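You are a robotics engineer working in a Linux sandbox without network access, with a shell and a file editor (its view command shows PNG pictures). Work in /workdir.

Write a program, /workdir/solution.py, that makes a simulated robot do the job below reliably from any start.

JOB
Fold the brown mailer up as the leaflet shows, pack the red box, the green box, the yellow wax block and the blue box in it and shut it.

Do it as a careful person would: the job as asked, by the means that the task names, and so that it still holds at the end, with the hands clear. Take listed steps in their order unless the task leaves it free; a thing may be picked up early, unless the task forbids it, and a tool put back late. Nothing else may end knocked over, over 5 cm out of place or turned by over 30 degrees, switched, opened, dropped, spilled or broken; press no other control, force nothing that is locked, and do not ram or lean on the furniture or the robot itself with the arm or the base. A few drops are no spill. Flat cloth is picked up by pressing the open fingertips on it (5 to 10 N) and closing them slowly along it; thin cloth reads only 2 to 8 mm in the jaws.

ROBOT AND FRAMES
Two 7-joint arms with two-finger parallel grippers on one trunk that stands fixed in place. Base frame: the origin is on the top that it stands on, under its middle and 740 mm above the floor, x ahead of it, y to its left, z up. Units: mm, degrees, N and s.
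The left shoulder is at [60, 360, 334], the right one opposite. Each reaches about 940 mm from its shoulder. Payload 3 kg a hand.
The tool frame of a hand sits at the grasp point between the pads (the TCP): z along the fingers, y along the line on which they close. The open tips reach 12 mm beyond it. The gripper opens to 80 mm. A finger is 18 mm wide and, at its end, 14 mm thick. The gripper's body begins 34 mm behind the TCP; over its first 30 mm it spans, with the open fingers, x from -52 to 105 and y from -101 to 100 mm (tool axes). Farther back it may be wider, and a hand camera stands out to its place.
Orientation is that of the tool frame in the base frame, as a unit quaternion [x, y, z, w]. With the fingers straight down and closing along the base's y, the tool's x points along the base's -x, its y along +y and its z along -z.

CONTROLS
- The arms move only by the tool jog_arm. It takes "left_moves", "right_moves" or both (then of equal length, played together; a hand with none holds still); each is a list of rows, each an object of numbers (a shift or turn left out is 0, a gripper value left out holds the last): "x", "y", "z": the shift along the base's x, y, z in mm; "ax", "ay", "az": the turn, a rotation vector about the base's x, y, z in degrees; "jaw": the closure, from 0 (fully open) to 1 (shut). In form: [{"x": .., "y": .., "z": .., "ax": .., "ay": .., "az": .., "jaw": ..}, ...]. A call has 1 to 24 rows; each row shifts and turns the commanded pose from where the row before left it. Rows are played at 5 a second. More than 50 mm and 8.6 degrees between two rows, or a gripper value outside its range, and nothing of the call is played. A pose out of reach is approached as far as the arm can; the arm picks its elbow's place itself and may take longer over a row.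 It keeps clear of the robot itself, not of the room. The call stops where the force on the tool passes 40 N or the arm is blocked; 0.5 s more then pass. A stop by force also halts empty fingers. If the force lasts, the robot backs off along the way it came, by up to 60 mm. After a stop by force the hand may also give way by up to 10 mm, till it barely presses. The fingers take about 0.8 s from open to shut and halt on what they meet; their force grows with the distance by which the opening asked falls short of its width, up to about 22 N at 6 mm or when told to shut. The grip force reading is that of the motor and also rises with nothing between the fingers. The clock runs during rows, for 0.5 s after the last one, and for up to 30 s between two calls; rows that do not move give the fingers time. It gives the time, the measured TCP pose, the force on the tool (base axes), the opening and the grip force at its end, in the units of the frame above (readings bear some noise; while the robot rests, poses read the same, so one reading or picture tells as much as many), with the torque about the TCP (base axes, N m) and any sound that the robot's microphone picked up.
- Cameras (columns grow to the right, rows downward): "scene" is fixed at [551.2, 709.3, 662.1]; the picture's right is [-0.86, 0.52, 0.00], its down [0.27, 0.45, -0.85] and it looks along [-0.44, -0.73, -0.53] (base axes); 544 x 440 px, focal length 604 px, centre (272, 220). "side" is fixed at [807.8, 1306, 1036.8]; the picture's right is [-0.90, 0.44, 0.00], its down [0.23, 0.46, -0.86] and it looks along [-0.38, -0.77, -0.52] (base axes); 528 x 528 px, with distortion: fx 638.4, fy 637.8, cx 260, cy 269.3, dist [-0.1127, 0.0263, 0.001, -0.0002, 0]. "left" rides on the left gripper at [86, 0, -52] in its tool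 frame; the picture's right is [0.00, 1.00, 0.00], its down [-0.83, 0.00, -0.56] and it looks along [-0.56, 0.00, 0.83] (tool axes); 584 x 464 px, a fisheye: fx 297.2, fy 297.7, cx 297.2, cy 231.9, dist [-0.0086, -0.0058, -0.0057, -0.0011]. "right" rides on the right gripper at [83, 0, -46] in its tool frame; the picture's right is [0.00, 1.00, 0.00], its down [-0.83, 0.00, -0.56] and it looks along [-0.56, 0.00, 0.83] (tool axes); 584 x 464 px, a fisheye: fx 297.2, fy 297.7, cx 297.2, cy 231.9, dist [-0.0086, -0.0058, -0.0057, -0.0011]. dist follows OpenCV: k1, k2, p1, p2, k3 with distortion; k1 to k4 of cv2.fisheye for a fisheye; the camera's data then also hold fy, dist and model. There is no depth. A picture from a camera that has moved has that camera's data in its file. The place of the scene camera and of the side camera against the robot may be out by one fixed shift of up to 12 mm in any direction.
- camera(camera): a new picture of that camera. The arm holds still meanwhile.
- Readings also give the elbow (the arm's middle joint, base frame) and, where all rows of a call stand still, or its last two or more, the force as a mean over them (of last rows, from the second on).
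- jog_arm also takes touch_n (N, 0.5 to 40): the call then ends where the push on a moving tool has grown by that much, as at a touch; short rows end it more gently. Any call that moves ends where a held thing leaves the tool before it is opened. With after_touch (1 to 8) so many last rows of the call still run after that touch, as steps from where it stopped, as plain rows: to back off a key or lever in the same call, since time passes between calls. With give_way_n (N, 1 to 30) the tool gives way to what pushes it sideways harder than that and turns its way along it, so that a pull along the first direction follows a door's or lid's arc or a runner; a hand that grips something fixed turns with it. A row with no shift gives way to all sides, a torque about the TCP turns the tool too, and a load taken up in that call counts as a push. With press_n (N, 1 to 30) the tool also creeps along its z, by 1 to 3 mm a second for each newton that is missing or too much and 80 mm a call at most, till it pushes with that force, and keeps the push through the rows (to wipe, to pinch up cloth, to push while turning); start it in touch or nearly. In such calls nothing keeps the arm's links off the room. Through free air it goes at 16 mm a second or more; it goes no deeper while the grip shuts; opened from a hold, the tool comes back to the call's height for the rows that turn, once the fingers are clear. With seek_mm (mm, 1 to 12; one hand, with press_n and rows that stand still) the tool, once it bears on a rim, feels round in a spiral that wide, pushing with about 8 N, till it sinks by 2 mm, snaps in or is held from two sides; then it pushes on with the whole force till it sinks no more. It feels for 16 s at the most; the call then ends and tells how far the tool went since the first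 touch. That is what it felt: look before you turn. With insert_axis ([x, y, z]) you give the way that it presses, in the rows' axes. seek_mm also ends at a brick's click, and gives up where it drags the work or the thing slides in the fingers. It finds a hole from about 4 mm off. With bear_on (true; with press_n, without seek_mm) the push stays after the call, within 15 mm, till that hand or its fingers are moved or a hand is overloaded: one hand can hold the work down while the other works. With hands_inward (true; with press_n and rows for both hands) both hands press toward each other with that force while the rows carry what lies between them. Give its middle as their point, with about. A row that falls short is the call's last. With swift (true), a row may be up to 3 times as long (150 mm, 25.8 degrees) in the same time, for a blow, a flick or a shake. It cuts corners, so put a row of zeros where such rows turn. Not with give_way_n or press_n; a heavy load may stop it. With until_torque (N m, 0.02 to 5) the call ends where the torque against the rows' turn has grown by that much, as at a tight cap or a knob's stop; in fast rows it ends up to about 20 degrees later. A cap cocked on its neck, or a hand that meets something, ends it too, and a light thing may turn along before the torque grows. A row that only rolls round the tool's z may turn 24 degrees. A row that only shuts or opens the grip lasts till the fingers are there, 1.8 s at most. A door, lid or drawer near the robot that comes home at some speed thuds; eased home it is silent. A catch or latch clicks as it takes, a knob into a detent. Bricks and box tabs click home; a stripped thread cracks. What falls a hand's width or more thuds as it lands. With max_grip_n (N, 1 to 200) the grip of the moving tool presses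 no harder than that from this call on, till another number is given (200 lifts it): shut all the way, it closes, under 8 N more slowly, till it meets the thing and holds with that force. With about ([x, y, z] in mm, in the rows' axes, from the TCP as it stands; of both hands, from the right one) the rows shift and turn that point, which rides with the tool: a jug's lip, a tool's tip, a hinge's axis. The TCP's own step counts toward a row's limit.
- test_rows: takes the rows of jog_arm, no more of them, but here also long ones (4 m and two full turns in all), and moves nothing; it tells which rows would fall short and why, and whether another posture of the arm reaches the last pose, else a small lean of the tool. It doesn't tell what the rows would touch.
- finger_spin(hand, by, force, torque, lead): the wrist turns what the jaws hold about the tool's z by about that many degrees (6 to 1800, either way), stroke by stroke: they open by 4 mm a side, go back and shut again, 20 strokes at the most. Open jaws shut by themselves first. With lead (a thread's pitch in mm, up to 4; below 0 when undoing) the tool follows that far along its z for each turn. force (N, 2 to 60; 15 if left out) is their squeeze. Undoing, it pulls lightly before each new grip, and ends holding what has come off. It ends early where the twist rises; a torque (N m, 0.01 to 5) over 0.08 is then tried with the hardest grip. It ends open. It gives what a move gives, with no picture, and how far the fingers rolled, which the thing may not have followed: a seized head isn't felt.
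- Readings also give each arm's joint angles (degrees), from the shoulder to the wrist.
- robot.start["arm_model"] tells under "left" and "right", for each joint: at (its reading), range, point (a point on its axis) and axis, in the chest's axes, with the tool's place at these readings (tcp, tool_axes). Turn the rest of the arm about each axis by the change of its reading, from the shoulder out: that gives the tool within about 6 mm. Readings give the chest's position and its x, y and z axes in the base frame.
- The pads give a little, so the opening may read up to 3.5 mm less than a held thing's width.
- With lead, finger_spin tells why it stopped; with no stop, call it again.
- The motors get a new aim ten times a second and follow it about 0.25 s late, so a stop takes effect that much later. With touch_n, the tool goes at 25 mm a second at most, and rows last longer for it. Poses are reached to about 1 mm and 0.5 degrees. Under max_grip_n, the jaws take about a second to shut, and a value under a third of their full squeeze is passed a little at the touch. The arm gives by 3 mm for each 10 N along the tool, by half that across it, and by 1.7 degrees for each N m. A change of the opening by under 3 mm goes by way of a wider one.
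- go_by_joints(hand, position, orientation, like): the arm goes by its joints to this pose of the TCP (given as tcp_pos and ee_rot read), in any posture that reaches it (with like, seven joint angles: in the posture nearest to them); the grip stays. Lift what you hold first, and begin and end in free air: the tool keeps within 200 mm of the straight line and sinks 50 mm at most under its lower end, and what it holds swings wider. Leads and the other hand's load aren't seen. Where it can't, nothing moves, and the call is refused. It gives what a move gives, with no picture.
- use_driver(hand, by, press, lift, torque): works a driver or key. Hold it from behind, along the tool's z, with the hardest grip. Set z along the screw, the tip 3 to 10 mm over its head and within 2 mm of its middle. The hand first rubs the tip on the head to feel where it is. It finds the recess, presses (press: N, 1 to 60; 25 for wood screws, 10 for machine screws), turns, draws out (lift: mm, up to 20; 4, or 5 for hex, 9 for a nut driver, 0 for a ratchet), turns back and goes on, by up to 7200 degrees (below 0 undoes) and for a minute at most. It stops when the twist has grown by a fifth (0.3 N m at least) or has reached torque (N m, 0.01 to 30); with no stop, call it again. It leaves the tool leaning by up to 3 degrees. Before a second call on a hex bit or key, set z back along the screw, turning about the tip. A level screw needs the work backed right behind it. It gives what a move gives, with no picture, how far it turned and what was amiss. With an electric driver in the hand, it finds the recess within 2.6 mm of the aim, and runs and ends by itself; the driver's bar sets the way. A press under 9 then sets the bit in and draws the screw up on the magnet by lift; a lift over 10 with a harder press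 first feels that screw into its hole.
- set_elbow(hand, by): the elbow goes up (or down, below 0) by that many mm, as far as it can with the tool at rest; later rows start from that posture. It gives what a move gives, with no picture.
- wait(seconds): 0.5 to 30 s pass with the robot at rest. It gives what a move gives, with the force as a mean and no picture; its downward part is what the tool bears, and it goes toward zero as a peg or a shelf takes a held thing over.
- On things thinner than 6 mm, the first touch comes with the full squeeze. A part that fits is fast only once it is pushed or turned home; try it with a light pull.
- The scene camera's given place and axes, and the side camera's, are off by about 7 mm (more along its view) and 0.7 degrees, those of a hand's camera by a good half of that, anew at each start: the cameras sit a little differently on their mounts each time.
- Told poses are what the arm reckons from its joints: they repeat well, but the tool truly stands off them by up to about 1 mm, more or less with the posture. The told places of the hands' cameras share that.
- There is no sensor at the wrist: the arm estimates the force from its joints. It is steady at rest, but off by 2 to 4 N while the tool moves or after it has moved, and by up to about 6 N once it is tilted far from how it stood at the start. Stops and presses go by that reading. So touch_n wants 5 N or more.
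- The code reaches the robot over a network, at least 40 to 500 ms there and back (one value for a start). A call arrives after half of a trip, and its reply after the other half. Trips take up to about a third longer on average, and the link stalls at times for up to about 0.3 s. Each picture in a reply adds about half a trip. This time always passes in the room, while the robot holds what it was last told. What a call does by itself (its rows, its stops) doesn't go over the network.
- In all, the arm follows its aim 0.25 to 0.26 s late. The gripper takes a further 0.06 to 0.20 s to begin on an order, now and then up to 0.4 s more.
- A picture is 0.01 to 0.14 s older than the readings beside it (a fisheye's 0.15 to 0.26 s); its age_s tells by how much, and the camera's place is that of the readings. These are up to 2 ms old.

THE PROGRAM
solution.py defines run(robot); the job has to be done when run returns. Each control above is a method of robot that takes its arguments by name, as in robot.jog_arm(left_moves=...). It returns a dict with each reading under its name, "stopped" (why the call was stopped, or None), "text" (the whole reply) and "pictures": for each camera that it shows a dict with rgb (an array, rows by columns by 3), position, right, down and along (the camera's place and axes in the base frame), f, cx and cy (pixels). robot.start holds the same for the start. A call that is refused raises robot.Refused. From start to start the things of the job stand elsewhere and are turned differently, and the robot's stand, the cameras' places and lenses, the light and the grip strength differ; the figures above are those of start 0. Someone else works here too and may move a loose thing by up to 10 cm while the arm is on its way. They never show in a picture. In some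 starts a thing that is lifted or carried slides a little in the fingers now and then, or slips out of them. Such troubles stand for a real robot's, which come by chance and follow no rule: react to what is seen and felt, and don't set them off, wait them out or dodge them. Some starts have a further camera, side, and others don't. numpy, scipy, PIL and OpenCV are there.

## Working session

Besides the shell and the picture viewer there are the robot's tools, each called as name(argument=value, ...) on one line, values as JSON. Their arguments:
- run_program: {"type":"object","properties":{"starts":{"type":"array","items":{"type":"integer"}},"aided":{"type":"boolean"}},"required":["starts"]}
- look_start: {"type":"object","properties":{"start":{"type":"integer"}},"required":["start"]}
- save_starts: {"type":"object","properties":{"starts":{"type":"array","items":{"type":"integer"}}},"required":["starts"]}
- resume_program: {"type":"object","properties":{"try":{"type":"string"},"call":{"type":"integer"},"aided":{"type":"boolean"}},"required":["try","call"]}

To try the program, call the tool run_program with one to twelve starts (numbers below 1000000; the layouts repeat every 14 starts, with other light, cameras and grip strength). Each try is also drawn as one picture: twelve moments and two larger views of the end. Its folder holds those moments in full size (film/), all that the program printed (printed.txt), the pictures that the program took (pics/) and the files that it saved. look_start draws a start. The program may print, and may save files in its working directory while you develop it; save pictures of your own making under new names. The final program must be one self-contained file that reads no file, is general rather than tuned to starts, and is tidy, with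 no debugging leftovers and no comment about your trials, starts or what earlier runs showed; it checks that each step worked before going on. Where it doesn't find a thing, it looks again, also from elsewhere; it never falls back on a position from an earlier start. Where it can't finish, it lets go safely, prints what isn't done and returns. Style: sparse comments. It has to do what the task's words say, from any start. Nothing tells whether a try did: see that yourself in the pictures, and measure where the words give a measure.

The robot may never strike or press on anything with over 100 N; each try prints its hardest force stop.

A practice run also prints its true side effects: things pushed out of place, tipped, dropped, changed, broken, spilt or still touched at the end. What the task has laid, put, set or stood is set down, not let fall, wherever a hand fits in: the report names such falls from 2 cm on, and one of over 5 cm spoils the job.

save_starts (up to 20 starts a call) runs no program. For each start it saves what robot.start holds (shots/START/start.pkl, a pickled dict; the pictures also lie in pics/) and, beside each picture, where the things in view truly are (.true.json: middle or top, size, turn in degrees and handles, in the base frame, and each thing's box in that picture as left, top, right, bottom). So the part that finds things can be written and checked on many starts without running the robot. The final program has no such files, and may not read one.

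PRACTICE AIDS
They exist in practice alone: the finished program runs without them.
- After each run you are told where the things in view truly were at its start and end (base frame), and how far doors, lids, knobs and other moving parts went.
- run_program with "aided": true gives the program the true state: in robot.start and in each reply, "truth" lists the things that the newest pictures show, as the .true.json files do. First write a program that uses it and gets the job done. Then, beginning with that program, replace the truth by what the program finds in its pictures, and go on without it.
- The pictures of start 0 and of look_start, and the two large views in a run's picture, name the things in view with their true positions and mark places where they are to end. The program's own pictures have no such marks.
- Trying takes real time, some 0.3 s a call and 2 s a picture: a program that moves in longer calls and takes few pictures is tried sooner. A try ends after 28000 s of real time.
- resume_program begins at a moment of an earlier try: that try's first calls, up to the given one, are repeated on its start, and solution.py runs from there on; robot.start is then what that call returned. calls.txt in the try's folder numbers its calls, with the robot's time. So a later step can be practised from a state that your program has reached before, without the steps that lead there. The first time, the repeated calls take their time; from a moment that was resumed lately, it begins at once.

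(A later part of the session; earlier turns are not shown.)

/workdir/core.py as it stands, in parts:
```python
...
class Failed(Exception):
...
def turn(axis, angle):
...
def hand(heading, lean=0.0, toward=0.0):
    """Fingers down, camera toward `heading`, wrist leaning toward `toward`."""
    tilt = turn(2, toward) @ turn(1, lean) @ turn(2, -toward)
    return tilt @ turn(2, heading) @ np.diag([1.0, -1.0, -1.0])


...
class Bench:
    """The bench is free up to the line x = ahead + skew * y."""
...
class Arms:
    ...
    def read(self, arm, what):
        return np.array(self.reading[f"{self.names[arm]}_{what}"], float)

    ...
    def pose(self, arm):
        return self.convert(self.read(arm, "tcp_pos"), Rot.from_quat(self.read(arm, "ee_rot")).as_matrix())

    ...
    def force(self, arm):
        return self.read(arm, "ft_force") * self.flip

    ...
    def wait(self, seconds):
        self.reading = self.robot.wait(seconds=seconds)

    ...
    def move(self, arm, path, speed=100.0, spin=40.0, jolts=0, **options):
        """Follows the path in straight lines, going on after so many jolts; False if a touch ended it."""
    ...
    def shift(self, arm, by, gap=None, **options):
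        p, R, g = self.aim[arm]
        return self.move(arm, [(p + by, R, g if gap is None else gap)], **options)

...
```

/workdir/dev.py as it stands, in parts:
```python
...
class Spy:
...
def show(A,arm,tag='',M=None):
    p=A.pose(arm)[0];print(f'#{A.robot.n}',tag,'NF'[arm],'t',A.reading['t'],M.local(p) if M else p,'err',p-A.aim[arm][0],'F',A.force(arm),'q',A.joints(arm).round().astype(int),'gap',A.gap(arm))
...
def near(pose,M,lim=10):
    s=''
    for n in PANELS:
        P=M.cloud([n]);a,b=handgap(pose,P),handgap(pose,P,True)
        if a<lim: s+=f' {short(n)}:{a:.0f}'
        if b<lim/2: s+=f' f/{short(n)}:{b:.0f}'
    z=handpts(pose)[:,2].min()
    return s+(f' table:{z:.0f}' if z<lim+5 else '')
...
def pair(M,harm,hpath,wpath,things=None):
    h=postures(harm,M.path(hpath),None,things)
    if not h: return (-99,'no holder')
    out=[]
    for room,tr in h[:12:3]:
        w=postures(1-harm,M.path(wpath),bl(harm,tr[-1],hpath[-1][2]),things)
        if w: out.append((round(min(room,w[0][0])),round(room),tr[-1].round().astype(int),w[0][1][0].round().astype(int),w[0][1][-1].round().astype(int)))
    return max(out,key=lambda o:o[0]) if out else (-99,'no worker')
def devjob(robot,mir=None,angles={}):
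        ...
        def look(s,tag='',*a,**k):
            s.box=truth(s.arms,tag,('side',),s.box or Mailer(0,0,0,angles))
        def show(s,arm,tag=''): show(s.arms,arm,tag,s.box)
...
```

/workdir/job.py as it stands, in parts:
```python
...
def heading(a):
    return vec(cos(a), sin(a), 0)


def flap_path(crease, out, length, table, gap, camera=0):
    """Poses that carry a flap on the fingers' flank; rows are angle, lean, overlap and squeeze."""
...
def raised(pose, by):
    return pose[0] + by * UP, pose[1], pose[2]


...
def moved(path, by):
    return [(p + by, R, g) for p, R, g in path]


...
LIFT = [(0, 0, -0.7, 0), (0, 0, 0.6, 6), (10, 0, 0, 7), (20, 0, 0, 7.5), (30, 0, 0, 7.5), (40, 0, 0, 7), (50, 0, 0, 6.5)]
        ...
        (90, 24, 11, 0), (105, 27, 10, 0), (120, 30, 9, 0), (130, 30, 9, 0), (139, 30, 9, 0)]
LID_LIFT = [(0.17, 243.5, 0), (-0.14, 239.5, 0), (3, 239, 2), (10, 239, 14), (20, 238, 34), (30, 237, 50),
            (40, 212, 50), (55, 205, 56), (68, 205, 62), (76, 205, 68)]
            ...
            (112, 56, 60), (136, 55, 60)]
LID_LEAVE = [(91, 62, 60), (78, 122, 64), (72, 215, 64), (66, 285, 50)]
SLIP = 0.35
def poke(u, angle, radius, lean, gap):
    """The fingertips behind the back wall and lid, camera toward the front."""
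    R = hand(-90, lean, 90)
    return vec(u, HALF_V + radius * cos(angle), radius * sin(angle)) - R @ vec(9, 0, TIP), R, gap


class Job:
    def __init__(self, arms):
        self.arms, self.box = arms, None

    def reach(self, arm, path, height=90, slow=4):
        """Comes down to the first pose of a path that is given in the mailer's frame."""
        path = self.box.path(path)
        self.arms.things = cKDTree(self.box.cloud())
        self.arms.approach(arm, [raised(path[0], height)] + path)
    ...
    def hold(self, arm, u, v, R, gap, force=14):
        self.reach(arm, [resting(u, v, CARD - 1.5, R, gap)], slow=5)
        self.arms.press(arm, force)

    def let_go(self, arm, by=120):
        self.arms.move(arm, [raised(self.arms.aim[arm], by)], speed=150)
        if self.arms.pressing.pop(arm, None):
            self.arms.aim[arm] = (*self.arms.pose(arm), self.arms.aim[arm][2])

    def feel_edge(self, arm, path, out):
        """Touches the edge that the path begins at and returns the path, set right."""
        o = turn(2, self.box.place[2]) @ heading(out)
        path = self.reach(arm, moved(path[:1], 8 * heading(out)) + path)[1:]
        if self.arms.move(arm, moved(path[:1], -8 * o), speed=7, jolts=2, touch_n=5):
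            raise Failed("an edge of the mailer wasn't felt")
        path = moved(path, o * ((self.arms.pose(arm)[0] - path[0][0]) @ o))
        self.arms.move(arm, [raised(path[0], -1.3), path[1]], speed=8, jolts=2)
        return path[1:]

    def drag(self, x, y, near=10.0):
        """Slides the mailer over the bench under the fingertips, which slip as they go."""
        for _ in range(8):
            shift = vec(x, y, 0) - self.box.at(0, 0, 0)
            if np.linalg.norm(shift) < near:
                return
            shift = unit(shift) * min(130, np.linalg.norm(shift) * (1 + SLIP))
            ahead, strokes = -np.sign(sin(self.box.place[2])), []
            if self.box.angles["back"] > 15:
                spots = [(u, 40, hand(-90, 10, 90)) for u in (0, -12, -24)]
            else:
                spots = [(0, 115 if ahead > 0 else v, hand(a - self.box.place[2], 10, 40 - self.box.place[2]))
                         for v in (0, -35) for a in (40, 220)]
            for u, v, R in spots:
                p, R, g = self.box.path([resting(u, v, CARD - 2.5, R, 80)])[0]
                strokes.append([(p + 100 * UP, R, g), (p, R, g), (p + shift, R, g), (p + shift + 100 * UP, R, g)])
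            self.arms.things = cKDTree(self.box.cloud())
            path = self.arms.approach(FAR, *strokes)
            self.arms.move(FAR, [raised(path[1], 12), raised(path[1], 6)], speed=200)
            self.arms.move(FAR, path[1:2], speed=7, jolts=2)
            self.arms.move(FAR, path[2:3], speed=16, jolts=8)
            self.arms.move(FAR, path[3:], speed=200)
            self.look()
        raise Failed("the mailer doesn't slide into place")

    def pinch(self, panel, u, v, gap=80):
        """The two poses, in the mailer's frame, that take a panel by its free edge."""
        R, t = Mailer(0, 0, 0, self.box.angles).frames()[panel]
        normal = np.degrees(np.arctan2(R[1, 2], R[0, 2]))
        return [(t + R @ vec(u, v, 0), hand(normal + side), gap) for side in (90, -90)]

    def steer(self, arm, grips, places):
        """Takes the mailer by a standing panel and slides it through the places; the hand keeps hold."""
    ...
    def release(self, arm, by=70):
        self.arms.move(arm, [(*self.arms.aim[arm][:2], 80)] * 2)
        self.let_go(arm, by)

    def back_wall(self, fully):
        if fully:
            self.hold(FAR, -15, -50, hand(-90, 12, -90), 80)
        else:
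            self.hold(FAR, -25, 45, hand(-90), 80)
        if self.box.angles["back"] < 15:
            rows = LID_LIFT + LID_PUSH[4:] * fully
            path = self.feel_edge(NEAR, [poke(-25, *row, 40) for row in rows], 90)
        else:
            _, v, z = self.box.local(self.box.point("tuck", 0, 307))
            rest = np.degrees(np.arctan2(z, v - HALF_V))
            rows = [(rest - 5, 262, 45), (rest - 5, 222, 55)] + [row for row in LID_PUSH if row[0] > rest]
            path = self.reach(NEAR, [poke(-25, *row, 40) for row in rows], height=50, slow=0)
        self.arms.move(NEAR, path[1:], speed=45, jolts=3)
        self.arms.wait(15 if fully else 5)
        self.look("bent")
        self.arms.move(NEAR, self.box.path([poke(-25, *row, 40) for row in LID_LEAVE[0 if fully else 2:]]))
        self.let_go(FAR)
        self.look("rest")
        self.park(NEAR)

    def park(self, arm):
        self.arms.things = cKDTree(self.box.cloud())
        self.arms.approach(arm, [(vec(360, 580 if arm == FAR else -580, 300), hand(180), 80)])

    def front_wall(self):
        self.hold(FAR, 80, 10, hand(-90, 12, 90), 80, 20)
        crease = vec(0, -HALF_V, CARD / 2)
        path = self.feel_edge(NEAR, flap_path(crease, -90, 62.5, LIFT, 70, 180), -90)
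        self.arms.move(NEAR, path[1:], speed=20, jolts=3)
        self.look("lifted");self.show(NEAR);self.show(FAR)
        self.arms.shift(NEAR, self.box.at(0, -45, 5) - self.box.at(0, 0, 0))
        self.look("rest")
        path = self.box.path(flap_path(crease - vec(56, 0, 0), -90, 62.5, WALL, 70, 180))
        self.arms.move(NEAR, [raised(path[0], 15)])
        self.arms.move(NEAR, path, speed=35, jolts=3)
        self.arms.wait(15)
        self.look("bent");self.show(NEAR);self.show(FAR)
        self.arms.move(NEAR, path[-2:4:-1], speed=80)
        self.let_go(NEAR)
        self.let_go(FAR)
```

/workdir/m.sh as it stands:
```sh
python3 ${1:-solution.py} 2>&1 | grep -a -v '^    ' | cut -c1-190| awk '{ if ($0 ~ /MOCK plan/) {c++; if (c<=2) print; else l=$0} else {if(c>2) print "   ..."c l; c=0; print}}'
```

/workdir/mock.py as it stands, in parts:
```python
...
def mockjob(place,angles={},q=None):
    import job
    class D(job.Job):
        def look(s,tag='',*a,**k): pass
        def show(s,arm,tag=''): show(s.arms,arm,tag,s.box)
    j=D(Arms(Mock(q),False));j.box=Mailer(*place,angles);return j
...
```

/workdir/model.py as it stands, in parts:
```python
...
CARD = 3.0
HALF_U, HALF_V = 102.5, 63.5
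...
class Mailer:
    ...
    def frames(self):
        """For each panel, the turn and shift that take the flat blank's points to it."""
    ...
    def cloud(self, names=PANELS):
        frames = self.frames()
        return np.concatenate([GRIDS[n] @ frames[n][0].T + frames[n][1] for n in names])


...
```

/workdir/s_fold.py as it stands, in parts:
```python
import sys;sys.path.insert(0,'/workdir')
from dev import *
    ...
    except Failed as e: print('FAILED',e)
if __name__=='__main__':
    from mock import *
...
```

```bash
cd /workdir && python3 - <<'E'
s=open('job.py').read()
a=s.index('LID_LIFT =');b=s.index('LID_LEAVE')
s=s[:a]+'''LID_LIFT = [(0, 0, -0.7, 0), (0, 0, 0.6, 5), (4, 0, 0, 5.5), (10, 0, 0, 6), (17, 0, 0, 6), (24, 0, 0, 6), (31, 0, 0, 6)]
LID_PUSH = [(3.8, 265, 45), (4.2, 220, 45), (15, 220, 48), (30, 218, 50), (45, 212, 50), (58, 208, 56), (68, 205, 62),
            (76, 203, 68), (82, 167, 66), (85, 110, 62), (92, 58, 60), (112, 56, 60), (137, 55, 60)]
'''+s[b:]
a=s.index('    def feel_edge');b=s.index('    def drag')
s=s[:a]+'''    def crease(self, arm, path, out):
        """Feels for the bench and a flap's edge, lifts the flap by that edge and lets it spring back."""
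        o = turn(2, self.box.place[2]) @ heading(out)
        path = self.reach(arm, moved(path[:1], 8 * heading(out) + 3 * UP) + path, slow=2)[1:]
        self.arms.shift(arm, -10 * UP, speed=7, jolts=2, touch_n=6)
        path = moved(path, UP * (self.arms.pose(arm)[0][2] + 0.9 - path[0][0][2]))
        if self.arms.move(arm, moved(path[:1], 8 * o) + moved(path[:1], -8 * o), speed=7, jolts=2, touch_n=5):
            raise Failed("an edge of the mailer wasn't felt")
        path = moved(path, o * ((self.arms.pose(arm)[0] - path[0][0]) @ o))
        self.show(arm,'edge')
        self.arms.move(arm, [raised(path[0], -1.3), path[1]], speed=8, jolts=2)
        self.arms.move(arm, path[2:], speed=20, jolts=3)
        self.look("lifted");self.show(arm)
        self.arms.shift(arm, 50 * o + 5 * UP)
        self.look("rest")

'''+s[b:]
a=s.index('    def back_wall');b=s.index('    def park')
s=s[:a]+'''    def back_wall(self):
        self.hold(FAR, -15, -40, hand(-90, 12, -90), 80, 18)
        self.crease(NEAR, flap_path(vec(-25, HALF_V, CARD / 2), 90, 243.5, LID_LIFT, 40, 180), 90)
        path = self.box.path([poke(-25, *row, 40) for row in LID_PUSH])
        self.arms.move(NEAR, [raised(path[0], 60), path[0]])
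        self.arms.move(NEAR, path[1:8], speed=60, jolts=3)
        self.look("up")
        self.arms.move(NEAR, path[8:], speed=45, jolts=3)
        self.arms.wait(15)
        self.look("bent");self.show(NEAR);self.show(FAR)
        self.arms.move(NEAR, self.box.path([poke(-25, *row, 40) for row in LID_LEAVE]))
        self.let_go(FAR)
        self.look("rest")
        self.park(NEAR)

'''+s[b:]
a=s.index('        path = self.feel_edge(NEAR, flap_path(crease');b=s.index('        path = self.box.path(flap_path(crease - vec')
s=s[:a]+'''        self.crease(NEAR, flap_path(crease, -90, 62.5, LIFT, 70, 180), -90)
'''+s[b:]
open('job.py','w').write(s)
E
cat > solution.py <<'E'
import sys;sys.path.insert(0,'/workdir')
from dev import *
from job import *
def work(j,put=lambda *a,**k:0):
    A=j.arms
    j.steer(FAR,j.pinch('front',30,-112),[(220,-155,110),(215,-150,150),(215,-145,190),(215,-145,222)]);j.show(FAR);j.release(FAR);j.look('turned');put(215,-145,-140,front=81)
    j.back_wall()
def run(robot):
    try: work(devjob(robot,False))
    except Failed as e: print('FAILED',e)
if __name__=='__main__':
    from mock import *
    def put(*a,**k): j.box=Mailer(*a,k);print('PUT',np.array(a))
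    Bench.ahead=600
    j=mockjob((237,-167,87),dict(front=81),[[-40,-29,3,153,2,57,-38],[60,13,8,143,-34,23,-85]]);work(j,put);print(j.arms.reading['t'],j.arms.robot.n)
E
./m.sh
```

```text
  MOCK plan F [ 145. -112.   49.] room 27 [  19   31   44  123  -35   39 -186] [ 62  23  15 140 -18  19 -45] 17 {}
  MOCK route 2 0.0 [63.3 51.3]
#5  F t 14.2 [49.9 94.7 49.5] err [-0.1  0.   0.1] F [0. 0. 0.] q [ 62  23  15 140 -18  19 -45] gap 2.0
PUT [ 215 -145 -140]
  MOCK plan F [ 201. -105.   15.] room 30 [ 78  13  -6 147 -18  10  40] [ 82  29 -11 142 -22  -2  45] 5 {}
  MOCK plan N [ 412. -341.  135.] room 30 [ -1   1  -1 159   0  19  47] [  4  -9  -1 165   0  24  53] 12 {}
#17 edge N t 36.4 [-25.  317.3  11.6] err [0. 0. 0.] F [0. 0. 0.] q [ -1  21   0 156   2   2  47] gap 40.0
#20  N t 47.0 [-25.  278.2 133.4] err [-0. -0. -0.] F [0. 0. 0.] q [  3  -8   0 165   0  24  53] gap 40.0
#26  N t 78.8 [-24.8  38.3  35.9] err [-0.1 -0.3  0.2] F [0. 0. 0.] q [  9  23   9 155  65  58   4] gap 40.0
#26  F t 78.8 [-15.  -40.   15.1] err [0. 0. 0.] F [0. 0. 0.] q [ 83  29 -11 142 -22  -2  45] gap 80.0
  MOCK plan N [ 360. -580.  300.] room 30 [-40 -29   3 153   2  57 -38] [-40 -29   3 153   2  57 -38] 2 {}
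88.6 30
```

resume_program(try="034_start0", call=41, aided=true)

```text
start 0: the program ran to its end; ended at 174 s after 41 calls; force stops 2, the hardest at 40 N; side effects: none; picture: runs/035_start0/film.png
truly, at the start (base frame, mm): brown mailer middle [142.0, -195.0, 2.0], turned 87.0 degrees; red box middle [97.0, 179.0, 22.0], turned 89.0 degrees; brown mailer inside top [138.0, -195.0, 3.0], turned 87.0 degrees; green box middle [29.0, 179.0, 22.0], turned 89.0 degrees; yellow wax block middle [229.0, 177.0, 21.0], turned 89.0 degrees; blue box middle [164.0, 178.0, 21.0], turned 89.0 degrees
truly, at the end (base frame, mm): brown mailer middle [201.0, -128.0, 2.0], turned -138.0 degrees; red box middle [97.0, 179.0, 22.0], turned 89.0 degrees; brown mailer inside top [204.0, -131.0, 3.0], turned -138.0 degrees; green box middle [29.0, 179.0, 22.0], turned 89.0 degrees; yellow wax block middle [229.0, 177.0, 21.0], turned 89.0 degrees; blue box middle [164.0, 178.0, 21.0], turned 89.0 degrees; brown mailer front wall middle [155.0, -77.0, 32.0], turned to 80.7 degrees (shut 90.0, open 0.0); brown mailer left front ear middle [252.0, 9.0, 31.0], turned to -0.9 degrees (shut 90.0, open 0.0); brown mailer back wall middle [265.0, -200.0, 2.0], turned to -0.0 degrees (shut 90.0, open 0.0); brown mailer left outer wall middle [302.0, -39.0, 2.0], turned to 0.1 degrees (shut 90.0, open 0.0); brown mailer right front ear middle [59.0, -162.0, 31.0], turned to -1.0 degrees (shut 90.0, open 0.0); brown mailer right outer wall middle [100.0, -218.0, 2.0], turned to 0.3 degrees (shut 90.0, open 0.0); brown mailer left wall top middle [328.0, -16.0, 2.0], turned to -0.0 degrees (shut 90.0, open 0.0); brown mailer left back ear middle [360.0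, -114.0, 2.0], turned to 0.1 degrees (shut 90.0, open 0.0); brown mailer right wall top middle [74.0, -241.0, 2.0], turned to 0.0 degrees (shut 90.0, open 0.0); brown mailer right back ear middle [167.0, -284.0, 2.0], turned to 0.3 degrees (shut 90.0, open 0.0)
truly, parts that move: brown mailer left front ear turns from 90 (shut) to 0 (open) degrees: -0 at the start, -3.8 to 0.2 on the way, -0.9 at the end; brown mailer left inner wall turns from 90 (shut) to 0 (open) degrees: 0 at the start, 0 to 0 on the way, -0 at the end; brown mailer left wall top turns from 90 (shut) to 0 (open) degrees: 0 at the start, 0 to 0 on the way, -0 at the end; brown mailer left outer wall turns from 90 (shut) to 0 (open) degrees: 0 at the start, 0 to 0.4 on the way, 0.1 at the end; brown mailer front wall turns from 90 (shut) to 0 (open) degrees: 0 at the start, -0.1 to 136.6 on the way, 80.7 at the end; brown mailer back wall turns from 90 (shut) to 0 (open) degrees: -0 at the start, -0 to 13.5 on the way, -0 at the end; brown mailer right outer wall turns from 90 (shut) to 0 (open) degrees: 0 at the start, 0 to 0.5 on the way, 0.3 at the end; brown mailer right front ear turns from 90 (shut) to 0 (open) degrees: -0 at the start, -4 to -0 on the way, -1 at the end
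#1 start [ 237. -167.   87.]  front=81
#6  F t 94.2 [49.5 94.9 49.3] err [-0.5 -0.2 -0.1] F [1.5 0.8 1.1] q [ 51  25  24 139 -29  21 -37] gap 2.8
#9 turned [ 211. -140. -138.]  front=81
  !posture off 15 [  1.   2.  -1. 159.   0.  19.  47.] [-4.2, 2.0, 3.5, 158.6, -0.6, 19.5, 47.6]
#20 edge N t 117.9 [-25.2 317.9   7.8] err [0. 0. 0.] F [0.8 0.8 0. ] q [  1  22   0 155   2   2  47] gap 40.0
#24 lifted [ 210. -139. -138.]  front=81 back=14 lid=21 tuck=6
#24  N t 128.0 [-24.8 282.2 127. ] err [ 1.2 -1.6 -1.5] F [ 3.8 -1.2 -0.5] q [  6  -6  -1 164  -1  22  53] gap 39.9
#26 rest [ 210. -140. -138.]  front=81
  ! 28 jog_arm ['stopped in row 5 (left hand): force at 40 N']
  ! 30 jog_arm ['stopped in row 5 (left hand): force at 40 N']
#33 up [ 201. -128. -138.]  front=81
#36 bent [ 201. -128. -138.]  front=81 lid=3
#36  N t 165.1 [-23.   54.1  36.4] err [ 0.2 -1.2  0.7] F [-0.7  2.6 -0.9] q [  8  23  11 155  64  57   5] gap 40.0
#36  F t 165.1 [-13.2 -25.4  16.3] err [-0.1 -0.5 -0.2] F [-0.2  4.6 17.8] q [ 84  29 -12 143 -25  -2  51] gap 79.8
#39 rest [ 201. -128. -138.]  front=81
```

```bash
cd /workdir
python3 - <<'E'
s=open('job.py').read()
s=s.replace("(17, 0, 0, 6), (24, 0, 0, 6), (31, 0, 0, 6)]","(20, 0, 0, 6), (30, 4, 0, 6),\n            (40, 9, 0, 7), (50, 14, 0, 8)]")
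s=s.replace("""        self.look("lifted");self.show(arm)
""","""        self.arms.wait(2)
        self.look("lifted");self.show(arm)
""")
open('job.py','w').write(s)
s=open('solution.py').read()
s=s.replace("    j.steer(","    #j.steer(")
open('solution.py','w').write(s)
E
sed -n '38,56p' runs/035_start0/calls.txt
```

```text
38 78.3 s jog_arm
39 79.6 s jog_arm
40 79.7 s camera
41 81.7 s go_by_joints
42 81.8 s camera
43 83.9 s go_by_joints
44 85.7 s go_by_joints
45 86.9 s jog_arm
46 89.5 s jog_arm
47 94.2 s jog_arm
48 96.8 s jog_arm
49 98.2 s jog_arm
50 98.2 s camera
51 99.7 s go_by_joints
52 102.0 s go_by_joints
53 103.4 s jog_arm
54 104.8 s jog_arm
55 106.7 s jog_arm
56 109.6 s go_by_joints
```

resume_program(try="035_start0", call=50, aided=true)

```text
start 0: the program ran to its end; ended at 161 s after 31 calls; force stops 4, the hardest at 57 N; side effects: mailer is still touched; mailer lid is still touched; mailer flap is still touched; picture: runs/036_start0/film.png
truly, at the start (base frame, mm): brown mailer middle [142.0, -195.0, 2.0], turned 87.0 degrees; red box middle [97.0, 179.0, 22.0], turned 89.0 degrees; brown mailer inside top [138.0, -195.0, 3.0], turned 87.0 degrees; green box middle [29.0, 179.0, 22.0], turned 89.0 degrees; yellow wax block middle [229.0, 177.0, 21.0], turned 89.0 degrees; blue box middle [164.0, 178.0, 21.0], turned 89.0 degrees
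truly, at the end (base frame, mm): brown mailer middle [209.0, -136.0, 2.0], turned -137.0 degrees; red box middle [97.0, 179.0, 22.0], turned 89.0 degrees; brown mailer inside top [212.0, -139.0, 3.0], turned -137.0 degrees; green box middle [29.0, 179.0, 22.0], turned 89.0 degrees; yellow wax block middle [229.0, 177.0, 21.0], turned 89.0 degrees; blue box middle [164.0, 178.0, 21.0], turned 89.0 degrees; brown mailer lid middle [256.0, -186.0, 44.0], turned to 140.3 degrees (shut 90.0, open 0.0); brown mailer front wall middle [162.0, -85.0, 32.0], turned to 81.0 degrees (shut 90.0, open 0.0); brown mailer back wall middle [273.0, -206.0, 10.0], turned to 14.6 degrees (shut 90.0, open 0.0); brown mailer tuck flap middle [210.0, -137.0, 96.0], turned to -42.1 degrees (shut 90.0, open 0.0); brown mailer left lid wing middle [341.0, -109.0, 49.0], turned to -12.5 degrees (shut 90.0, open 0.0); brown mailer left back ear middle [367.0, -117.0, 9.0], turned to 0.1 degrees (shut 90.0, open 0.0); brown mailer left front ear middle [257.0, 2.0, 31.0], turned to -0.9 degrees (shut 90.0, open 0.0); brown mailer left outer wall middle [308.0, -44.0, 2.0], turned to 0.2 degrees (shut 90.0, open 0.0); brown mailer right lid wing middle [172.0, -265.0, 49.0], turned to -12.4 degrees (shut 90.0, open 0.0); brown mailer right front ear middle [68.0, -172.0, 31.0], turned to -1.0 degrees (shut 90.0, open 0.0)
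truly, parts that move: brown mailer right front ear turns from 90 (shut) to 0 (open) degrees: -1 at the start, -1 to -1 on the way, -1 at the end; brown mailer right outer wall turns from 90 (shut) to 0 (open) degrees: 0 at the start, 0 to 0.2 on the way, 0.1 at the end; brown mailer front wall turns from 90 (shut) to 0 (open) degrees: 81.2 at the start, 81 to 90.5 on the way, 81 at the end; brown mailer right wall top turns from 90 (shut) to 0 (open) degrees: 0.1 at the start, 0.1 to 0.1 on the way, 0.1 at the end; brown mailer right back ear turns from 90 (shut) to 0 (open) degrees: 0.1 at the start, 0.1 to 0.2 on the way, 0.2 at the end; brown mailer back wall turns from 90 (shut) to 0 (open) degrees: 0 at the start, 0 to 50.9 on the way, 14.6 at the end; brown mailer right inner wall turns from 90 (shut) to 0 (open) degrees: -0 at the start, -0 to -0 on the way, -0 at the end; brown mailer right lid wing turns from 90 (shut) to 0 (open) degrees: 0.1 at the start, -12.5 to 0.1 on the way, -12.4 at the end
#1 start [ 211. -140. -138.]  front=81
  !posture off 7 [  1.   2.  -1. 159.   0.  19.  47.] [-4.7, 1.7, 4.1, 158.7, -0.5, 19.5, 47.8]
#12 edge N t 118.0 [-24.7 318.2   8.5] err [0. 0. 0.] F [0.9 0.4 0.3] q [  1  22   0 155   2   2  46] gap 40.1
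#18 lifted [ 211. -140. -137.]  front=81 back=25 lid=30 tuck=6
#18  N t 135.1 [-22.5 231.7 184.9] err [ 2.1 -0.  -0.3] F [ 0.7 -0.8 -1.9] q [  9 -18  -2 162  15  46  44] gap 40.1
#20 rest [ 211. -140. -137.]  front=81 back=6
#24 up [ 211. -141. -138.]  front=81 back=51 lid=36 tuck=2
  ! 25 jog_arm ['stopped in row 22 (right hand): force at 44 N']
  ! 27 jog_arm ['stopped in row 6 (right hand): force at 56 N']
  ! 29 jog_arm ['stopped in row 5 (right hand): force at 47 N']
  ! 31 jog_arm ['stopped in row 4 (right hand): force at 57 N']
FAILED the right arm stopped in row 4 (right hand): the force on the tool passed its limit at 57 N (the readings are from after the stop); the commanded pose is now the measured one
```

```bash
cd /workdir && cat > solution.py <<'E'
import sys;sys.path.insert(0,'/workdir')
from dev import *
from job import *
def behind(b,l,s,lean):
    M=Mailer(0,0,0,dict(back=b,lid=l));R,t=M.frames()['lid' if s>0 else 'back'];H=hand(-90,lean,90)
    return t+R@vec(-25,126.5+s,-1.5)-H@vec(9,0,TIP),H,40
def run(robot):
    j=devjob(robot,False);A=j.arms
    for row in [(50,32,120,64),(50,30,80,62),(52,28,50,62),(54,26,25,60),(56,24,5,60),(58,20,-8,60),(75,15,-8,60),(95,15,-8,60),(115,15,-8,60),(137,15,-8,60)]:
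        A.move(NEAR,j.box.path([behind(*row)]),speed=40)
        j.look(str(row)+str(A.force(NEAR)))
    A.wait(15);j.look('bent');j.show(NEAR);j.show(FAR)
    A.move(NEAR, j.box.path([poke(-25, *row, 40) for row in LID_LEAVE]))
    j.let_go(FAR);j.look('rest');j.park(NEAR)
E
```

```text
(no output)
```

resume_program(try="036_start0", call=74, aided=true)

```text
start 0: the program crashed; ended at 155 s after 14 calls; force stops 1, the hardest at 40 N; side effects: mailer is still touched; mailer lid is still touched; picture: runs/037_start0/film.png
truly, at the start (base frame, mm): brown mailer middle [142.0, -195.0, 2.0], turned 87.0 degrees; red box middle [97.0, 179.0, 22.0], turned 89.0 degrees; brown mailer inside top [138.0, -195.0, 3.0], turned 87.0 degrees; green box middle [29.0, 179.0, 22.0], turned 89.0 degrees; yellow wax block middle [229.0, 177.0, 21.0], turned 89.0 degrees; blue box middle [164.0, 178.0, 21.0], turned 89.0 degrees
truly, at the end (base frame, mm): brown mailer middle [196.0, -125.0, 2.0], turned -137.0 degrees; red box middle [97.0, 179.0, 22.0], turned 89.0 degrees; brown mailer inside top [199.0, -128.0, 3.0], turned -137.0 degrees; green box middle [29.0, 179.0, 22.0], turned 89.0 degrees; yellow wax block middle [229.0, 177.0, 21.0], turned 89.0 degrees; blue box middle [164.0, 178.0, 21.0], turned 89.0 degrees; brown mailer lid middle [268.0, -203.0, 80.0], turned to 89.6 degrees (shut 90.0, open 0.0); brown mailer front wall middle [149.0, -75.0, 32.0], turned to 80.5 degrees (shut 90.0, open 0.0); brown mailer back wall middle [260.0, -194.0, 11.0], turned to 17.5 degrees (shut 90.0, open 0.0); brown mailer left lid wing middle [352.0, -124.0, 81.0], turned to 0.0 degrees (shut 90.0, open 0.0); brown mailer left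 back ear middle [353.0, -105.0, 11.0], turned to 0.1 degrees (shut 90.0, open 0.0); brown mailer left outer wall middle [295.0, -33.0, 2.0], turned to 0.0 degrees (shut 90.0, open 0.0); brown mailer left front ear middle [242.0, 13.0, 31.0], turned to -0.9 degrees (shut 90.0, open 0.0); brown mailer tuck flap middle [250.0, -184.0, 167.0], turned to -1.2 degrees (shut 90.0, open 0.0); brown mailer right lid wing middle [183.0, -281.0, 81.0], turned to 0.2 degrees (shut 90.0, open 0.0); brown mailer right outer wall middle [97.0, -218.0, 2.0], turned to 0.2 degrees (shut 90.0, open 0.0)
truly, parts that move: brown mailer front wall turns from 90 (shut) to 0 (open) degrees: 81.2 at the start, 80.5 to 81.2 on the way, 80.5 at the end; brown mailer right front ear turns from 90 (shut) to 0 (open) degrees: -1 at the start, -1 to -1 on the way, -1 at the end; brown mailer right outer wall turns from 90 (shut) to 0 (open) degrees: 0.2 at the start, 0.1 to 0.2 on the way, 0.2 at the end; brown mailer left front ear turns from 90 (shut) to 0 (open) degrees: -0.9 at the start, -0.9 to -0.9 on the way, -0.9 at the end; brown mailer right wall top turns from 90 (shut) to 0 (open) degrees: 0.1 at the start, 0.1 to 0.1 on the way, 0.1 at the end; brown mailer back wall turns from 90 (shut) to 0 (open) degrees: 0 at the start, 0 to 51.1 on the way, 17.5 at the end; brown mailer left outer wall turns from 90 (shut) to 0 (open) degrees: 0 at the start, 0 to 0.4 on the way, 0 at the end; brown mailer right inner wall turns from 90 (shut) to 0 (open) degrees: -0 at the start, -0 to -0 on the way, -0 at the end
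#1 start [ 211. -141. -138.]  front=81 back=51 lid=36 tuck=2
#3 (50, 32, 120, 64)[0.7 2.1 4.3] [ 211. -141. -138.]  front=81 back=44 lid=41
#5 (50, 30, 80, 62)[0.4 2.4 1. ] [ 211. -141. -138.]  front=81 back=42 lid=43
#7 (52, 28, 50, 62)[0.4 1.1 2.6] [ 211. -141. -138.]  front=81 back=43 lid=46
#9 (54, 26, 25, 60)[ 2.4 -1.4  6.7] [ 211. -141. -138.]  front=81 back=43 lid=54
#11 (56, 24, 5, 60)[ 4.  -5.   8.2] [ 211. -141. -138.]  front=81 back=30 lid=90
#13 (58, 20, -8, 60)[  8.9 -13.2  10.5] [ 209. -139. -137.]  front=81 back=22 lid=119 tuck=-2
  ! 14 jog_arm ['stopped in row 3 (left hand): force at 40 N']
Traceback (most recent call last):
  File "solution.py", line 10, in run
    A.move(NEAR,j.box.path([behind(*row)]),speed=40)
    ~~~~~~^^^^^^^^^^^^^^^^^^^^^^^^^^^^^^^^^^^^^^^^^^
  File "/workdir/core.py", line 323, in move
    raise Failed(f"the {self.names[arm]} arm {why}")
core.Failed: the right arm stopped in row 3 (left hand): the force on the tool passed its limit at 40 N (the readings are from after the stop); the commanded pose is now the measured one
```

```bash
cd /workdir
cat > solution.py <<'E'
import sys;sys.path.insert(0,'/workdir')
from dev import *
from job import *
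def behind(b,l,s,lean):
    M=Mailer(0,0,0,dict(back=b,lid=l));R,t=M.frames()['lid' if s>0 else 'back'];H=hand(-90,lean,90)
    return t+R@vec(-25,126.5+s,-1.5)-H@vec(9,0,TIP),H,40
def run(robot):
    j=devjob(robot,False);A=j.arms
    path=j.box.path([poke(-25,*row,40) for row in [(3.8, 265, 45), (4.2, 218, 45), (15, 214, 48), (30, 212, 50), (45, 212, 50), (60, 212, 52), (75, 213, 56),(90,213,60),(104,213,64)]])
    A.move(NEAR,[raised(path[0],60),path[0]]);A.move(NEAR,path[1:],speed=70);A.wait(5);j.look('up')
    for row in [(56,30,155,66),(56,30,80,66),(56,28,30,65),(56,24,0,64),(56,20,-8,63),(75,15,-8,60),(95,15,-8,60),(115,15,-8,60),(137,15,-8,60)]:
        A.move(NEAR,j.box.path([behind(*row)]),speed=40)
        j.look(str(row)+str(A.force(NEAR)))
    A.wait(15);j.look('bent');j.show(NEAR);j.show(FAR)
    A.move(NEAR, j.box.path([poke(-25, *row, 40) for row in LID_LEAVE]))
    j.let_go(FAR);j.look('rest');j.park(NEAR)
E
```

```text
(no output)
```

resume_program(try="036_start0", call=70, aided=true)

```text
start 0: the program ran to its end; ended at 193 s after 31 calls; force stops 0; side effects: none; picture: runs/038_start0/film.png
truly, at the start (base frame, mm): brown mailer middle [142.0, -195.0, 2.0], turned 87.0 degrees; red box middle [97.0, 179.0, 22.0], turned 89.0 degrees; brown mailer inside top [138.0, -195.0, 3.0], turned 87.0 degrees; green box middle [29.0, 179.0, 22.0], turned 89.0 degrees; yellow wax block middle [229.0, 177.0, 21.0], turned 89.0 degrees; blue box middle [164.0, 178.0, 21.0], turned 89.0 degrees
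truly, at the end (base frame, mm): brown mailer middle [211.0, -135.0, 2.0], turned -140.0 degrees; red box middle [97.0, 179.0, 22.0], turned 89.0 degrees; brown mailer inside top [213.0, -138.0, 3.0], turned -140.0 degrees; green box middle [29.0, 179.0, 22.0], turned 89.0 degrees; yellow wax block middle [229.0, 177.0, 21.0], turned 89.0 degrees; blue box middle [164.0, 178.0, 21.0], turned 89.0 degrees; brown mailer front wall middle [166.0, -82.0, 32.0], turned to 81.0 degrees (shut 90.0, open 0.0); brown mailer lid middle [278.0, -215.0, 120.0], turned to -11.6 degrees (shut 90.0, open 0.0); brown mailer back wall middle [257.0, -189.0, 32.0], turned to 76.7 degrees (shut 90.0, open 0.0); brown mailer left front ear middle [264.0, 1.0, 31.0], turned to -0.8 degrees (shut 90.0, open 0.0); brown mailer right front ear middle [68.0, -165.0, 31.0], turned to -0.9 degrees (shut 90.0, open 0.0); brown mailer left lid wing middle [367.0, -140.0, 121.0], turned to 0.0 degrees (shut 90.0, open 0.0); brown mailer left outer wall middle [314.0, -47.0, 2.0], turned to 0.0 degrees (shut 90.0, open 0.0); brown mailer left back ear middle [355.0, -106.0, 31.0], turned to -0.8 degrees (shut 90.0, open 0.0); brown mailer right lid wing middle [190.0, -290.0, 121.0], turned to 0.2 degrees (shut 90.0, open 0.0); brown mailer tuck flap middle [303.0, -244.0, 201.0], turned to -1.3 degrees (shut 90.0, open 0.0)
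truly, parts that move: brown mailer front wall turns from 90 (shut) to 0 (open) degrees: 81.2 at the start, 81 to 81.2 on the way, 81 at the end; brown mailer right front ear turns from 90 (shut) to 0 (open) degrees: -1 at the start, -1 to -0.9 on the way, -0.9 at the end; brown mailer right outer wall turns from 90 (shut) to 0 (open) degrees: 0.2 at the start, 0 to 0.2 on the way, 0 at the end; brown mailer left front ear turns from 90 (shut) to 0 (open) degrees: -0.9 at the start, -0.9 to -0.8 on the way, -0.8 at the end; brown mailer right wall top turns from 90 (shut) to 0 (open) degrees: 0.1 at the start, 0.1 to 0.1 on the way, 0.1 at the end; brown mailer back wall turns from 90 (shut) to 0 (open) degrees: 0 at the start, 0 to 137.5 on the way, 76.7 at the end; brown mailer left outer wall turns from 90 (shut) to 0 (open) degrees: 0 at the start, 0 to 0.4 on the way, 0 at the end; brown mailer right inner wall turns from 90 (shut) to 0 (open) degrees: -0 at the start, -0 to -0 on the way, -0 at the end
#1 start [ 211. -140. -137.]  front=81 back=6
#6 up [ 211. -141. -138.]  front=81 back=85 lid=28 tuck=2
#8 (56, 30, 155, 66)[-2.2  2.5 -0.4] [ 211. -141. -138.]  front=81 back=64 lid=19 tuck=2
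#10 (56, 30, 80, 66)[-0.1  2.4  1.4] [ 211. -141. -138.]  front=81 back=64 lid=18
#12 (56, 28, 30, 65)[-1.2  3.4  0.5] [ 211. -141. -138.]  front=81 back=61 lid=17
#14 (56, 24, 0, 64)[-0.9  0.6  1.7] [ 211. -141. -138.]  front=81 back=60 lid=18
#16 (56, 20, -8, 63)[-0.5  1.5  1.2] [ 211. -141. -138.]  front=81 back=62 lid=18
#18 (75, 15, -8, 60)[ 1.6 -0.1 -2.6] [ 211. -141. -138.]  front=81 back=75 lid=14
#20 (95, 15, -8, 60)[ 0.4 -2.1 -1.9] [ 211. -141. -138.]  front=81 back=95 lid=14 be+=-9
#22 (115, 15, -8, 60)[ 3.9 -4.4 -1.4] [ 211. -141. -138.]  front=81 back=113 lid=2 be+=-11
#24 (137, 15, -8, 60)[  7.9 -10.1  12.2] [ 211. -141. -138.]  front=81 back=136 lid=-27 be+=-3 be-=-3
#26 bent [ 211. -140. -137.]  front=81 back=138 lid=-28 be+=-6 be-=-6
#26  N t 183.4 [-23.9  44.8  41.3] err [ 3.2 -3.1  3. ] F [ 6.2 -8.6 10.4] q [ 13  21   6 155  64  59   5] gap 40.7
#26  F t 183.4 [-15.4 -39.7  16.2] err [ 0.1 -0.1 -0.1] F [-1.4  3.5 19.1] q [ 84  29 -13 143 -26  -2  51] gap 79.8
#29 rest [ 211. -135. -140.]  front=81 back=77 lid=-12
```

```bash
cd /workdir
python3 - <<'E'
s=open('job.py').read()
a=s.index('LID_PUSH =');b=s.index('LID_LEAVE')
s=s[:a]+'''LID_PUSH = [(3.8, 265, 45), (4.2, 218, 45), (15, 214, 48), (30, 212, 50), (45, 212, 50), (60, 212, 52), (75, 213, 56),
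            (90, 213, 60), (102, 213, 64)]
BACK_PUSH = [(90, 212, 64), (78, 212, 64), (73, 139, 64), (65, 91, 64), (57, 62, 63), (57, 55, 62), (75, 55, 60),
             (95, 55, 60), (115, 55, 60), (135.5, 55, 60)]
'''+s[b:]
s=s.replace('''        self.arms.move(NEAR, path[1:8], speed=60, jolts=3)
        self.look("up")
        self.arms.move(NEAR, path[8:], speed=45, jolts=3)
''','''        self.arms.move(NEAR, path[1:], speed=70, jolts=3)
        self.arms.wait(5)
        self.look("up")
        self.arms.move(NEAR, self.box.path([poke(-25, *row, 40) for row in BACK_PUSH]), speed=45, jolts=3)
''')
a=s.index('class Job')
s=s[:a]+'''def ear_path(end, side, wall):
    """One finger of the open hand sweeps an ear round, the other one stays outside."""
    back, path = end == "back", []
    for angle, height, lean in EAR_BACK if back else EAR_FRONT:
        R, t = Mailer(0, 0, 0, {end: wall, (end + " ear", side): angle}).frames()[end + " ear", side]
        H, n = hand(-90, lean, -90), R[:, 2]
        tip = t + R @ vec(side * 142, (HALF_V + height) * (1 if back else -1), 0)
        tip -= n * (CARD / 2 + 9 * abs(n @ H[:, 0]) + 7 * abs(n @ H[:, 1]))
        path.append((tip + vec(side * 47, 0, 0) - TIP * H[:, 2], H, 80))
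    return path


def roll_path(side, table):
    """The inner finger rolls the side flap over; rows are the two bends, where it bears, lean and opening."""
    path = []
    for outer, bend, reach, lean, gap in table:
        angles = {("outer", side): outer, ("rim", side): bend / 2, ("inner", side): bend / 2}
        R, t = Mailer(0, 0, 0, angles).frames()["inner", side]
        H = hand(-90, lean, 90 - 90 * side)
        outward = H[:, 1] * np.sign(side * H[0, 1])
        if outer + bend + lean < 90:
            corner = t + R @ vec(side * 234.5, ROLL_V, -CARD / 2) + (61.5 - reach) * H[:, 2]
        else:
            corner = t + R @ vec(side * (173 + reach), ROLL_V, -CARD / 2)
        thick = 13 * (outer + bend + lean < 180)
        path.append((corner + (thick + gap / 2) * outward - TIP * H[:, 2], H, gap))
    return path


EAR_FRONT = [(-20, 30, 0)] + [(a, 30, 0) for a in (10, 40, 70, 95, 120, 140)]
EAR_BACK = [(-25, 40, 32), (10, 38, 30), (40, 35, 24), (70, 32, 16), (95, 30, 10), (120, 30, 8), (140, 30, 8)]
ROLL_V = -8
ROLL = [(10, 8, 52, 16, 48), (25, 20, 48, 18, 48), (42, 30, 46, 16, 48), (60, 40, 46, 12, 48), (76, 50, 46, 6, 48),
        (90, 60, 46, 0, 48), (91, 88, 46, 0, 48), (90, 105, 34, 0, 44), (90, 125, 35, 0, 37), (90, 145, 38, 0, 30),
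        (90, 165, 41, 0, 20), (90, 180, 42, 0, 10)]


'''+s[a:]
open('job.py','w').write(s)
E
cat > t.py <<'E'
from dev import *
from job import *
Bench.ahead=600
s=1
for lid in (-12,3):
  for end,T in (('back',EAR_BACK),('front',EAR_FRONT)):
    for row,p in zip(T,ear_path(end,s,80 if end=='back' else 90)):
        M=Mailer(0,0,0,{'front':90,'back':80,'lid':lid,(end+' ear',s):max(0,row[0]),**({('back ear',s):78} if end=='front' else {})})
        print(lid,end,row,p[0],near(p,M,8))
    if lid>0:break
for row,p in zip(ROLL,roll_path(s,ROLL)):
    M=Mailer(0,0,0,{'front':90,'back':82,'lid':-5,('front ear',s):90,('back ear',s):90,('outer',s):row[0],('rim',s):row[1]/2,('inner',s):row[1]/2})
    print(row,p[0],near(p,M,8))
E
python3 t.py
```

```text
-12 back (-25, 40, 32) [180.6  91.2  46.3]  lid:-2 f/be+:0 wing+:-3 f/wing+:-1
-12 back (10, 38, 30) [190.  66.  49.]  f/be+:-6
-12 back (40, 35, 24) [186.6  46.6  50.1]  fe+:6 f/be+:-2
-12 back (70, 32, 16) [171.2  30.1  50.8]  f/be+:-0
-12 back (95, 30, 10) [152.   24.1  50.4]  f/be+:2
-12 back (120, 30, 8) [135.5  25.   50.3]  f/be+:2
-12 back (140, 30, 8) [122.   30.7  49.3]  f/be+:3
-12 front (-20, 30, 0) [182.2 -89.6  43.5] 
-12 front (10, 30, 0) [190.4 -67.5  43.5]  f/fe+:2
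-12 front (40, 30, 0) [187.3 -46.1  43.5]  f/fe+:2
-12 front (70, 30, 0) [171.5 -27.4  43.5]  f/fe+:3
-12 front (95, 30, 0) [152.  -20.4  43.5]  f/fe+:2
-12 front (120, 30, 0) [135.7 -20.7  43.5]  f/fe+:2
-12 front (140, 30, 0) [122.2 -26.3  43.5]  f/fe+:3
3 back (-25, 40, 32) [180.6  91.2  46.3]  lid:-7 f/be+:0 wing+:-7 f/wing+:2
3 back (10, 38, 30) [190.  66.  49.]  f/be+:-6
3 back (40, 35, 24) [186.6  46.6  50.1]  fe+:6 f/be+:-2
3 back (70, 32, 16) [171.2  30.1  50.8]  f/be+:-0
3 back (95, 30, 10) [152.   24.1  50.4]  f/be+:2
3 back (120, 30, 8) [135.5  25.   50.3]  f/be+:2
3 back (140, 30, 8) [122.   30.7  49.3]  f/be+:3 wing+:4
(10, 8, 52, 16, 48) [267.  -8.  24.]  f/inner+:-0
(25, 20, 48, 18, 48) [245.1  -8.   61.9]  f/inner+:0
(42, 30, 46, 16, 48) [208.5  -8.   94.3]  f/inner+:0
(60, 40, 46, 12, 48) [167.6  -8.  113. ]  f/inner+:1
(76, 50, 46, 6, 48) [128.8  -8.  116.1]  f/inner+:1
(90, 60, 46, 0, 48) [ 96.9  -8.  107.4]  f/inner+:1
(91, 88, 46, 0, 48) [87.5 -8.  84.2]  f/inner+:1
(90, 105, 34, 0, 44) [85.7 -8.  73.9]  f/inner+:3
(90, 125, 35, 0, 37) [85.3 -8.  61.4]  f/outer+:1 f/rim+:1 f/inner+:3
(90, 145, 38, 0, 30) [87.8 -8.  48.8]  f/fe+:3 f/outer+:0 f/rim+:0 f/inner+:2
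(90, 165, 41, 0, 20) [93.5 -8.  38.7]  f/fe+:4 f/outer+:1 rim+:8 f/rim+:1 inner+:8 f/inner+:2
(90, 180, 42, 0, 10) [99. -8. 35.]  outer+:5 f/outer+:1 rim+:5 f/rim+:1 inner+:5 f/inner+:1
```

```bash
cd /workdir && sed -i 's/^EAR_BACK = .*/EAR_BACK = [(-21, 45, 32), (10, 42, 30), (40, 36, 24), (70, 32, 16), (95, 30, 10), (120, 30, 8), (140, 30, 8)]/' job.py && cat > t.py <<'E'
from dev import *
from job import *
Bench.ahead=600
for s,places in ((-1,[(225,-70,222),(240,-70,200),(240,-40,235),(250,-100,200),(250,-100,180),(260,-80,222)]),(1,[(245,-110,90),(245,-150,90),(245,-110,60),(245,-80,42),(250,-120,20),(250,-120,0)])):
  w=ear_path('back',s,80)[::2]+ear_path('front',s,90)[::2]+roll_path(s,ROLL)[::2]
  for pl in places:
    M=Mailer(*pl,dict(front=90,back=80,lid=-8))
    P=M.cloud();S=P[P[:,2]>8]
    h=(vec(-s*60,-63.5,50),hand(90+90*s),0)
    print(s,pl,'base',int(np.hypot(S[:,0]-60,S[:,1]+360).min()),'post',int(np.hypot(S[:,0],S[:,1]).min()),'ymax',int(P[P[:,0]<300,1].max()),'com',int(P[:,0].mean()),*pair(M,NEAR,[raised(h,60),h],w))
E
python3 t.py
```

```text
-1 (225, -70, 222) base 160 post 139 ymax 83 com 245 2 2 [ 76   7   0 171   1   2  33] [  -1   36   37  129 -136   13  111] [ 13  26  36 146 -49  20  45]
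-1 (240, -70, 200) base 163 post 94 ymax 19 com 250 14 28 [ 74  10  -1 164   1   6  52] [ 39  39  -2 124 -60 -21  30] [  7  33  41 137 -53  27  23]
-1 (240, -40, 235) base 207 post 156 ymax 149 com 265 6 6 [ 73   8   0 168   0   4  18] [ -20   35   49  140 -137   23  115] [  3  24  40 151 -57  18  61]
-1 (250, -100, 200) base 143 post 123 ymax -14 com 260 14 14 [ 70   8   0 168   1   3  49] [ 33  41   6 118 -64 -14  33] [ 11  36  41 132 -50  30  22]
-1 (250, -100, 180) base 162 post 97 ymax -35 com 250 -27 29 [ 94  11 -18 162  28   8  48] [  78   43  -23  107   89   28 -106] [101  38 -39 126  48  32 -65]
-1 (260, -80, 222) base 176 post 169 ymax 41 com 280 8 8 [ 49   8  12 169 -28   3  46] [ 46  33  -5 140 -13 -26   8] [ 30  24  20 143 -28  17  27]
1 (245, -110, 90) base 132 post 120 ymax 124 com 214 2 9 [ 33   8   2 170  -6   3 -48] [  66   10   -3  158   50   39 -164] [ -75  -24  147  147   47   18 -151]
1 (245, -150, 90) base 103 post 136 ymax 84 com 214 -61 17 [ 120   26  -66  165   82   24 -115] [  49   13   15  153   44   37 -157] [ 30  26  29 141 -39  20 -86]
1 (245, -110, 60) base 152 post 137 ymax 86 com 218 -40 -40 [-49  20  64 168 -82  18  35] [  43   16    6  146   11   49 -171] [  35   24   19  142  -27   17 -132]
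1 (245, -80, 42) base 166 post 107 ymax 94 com 224 -99 no holder
1 (250, -120, 20) base 140 post 106 ymax 27 com 239 -8 16 [ 17  14  46 165 116 -12 -74] [  -2   49   54  116  -48   78 -168] [   1   50   54  123  -64   43 -150]
1 (250, -120, 0) base 179 post 102 ymax 10 com 249 -99 no holder
```

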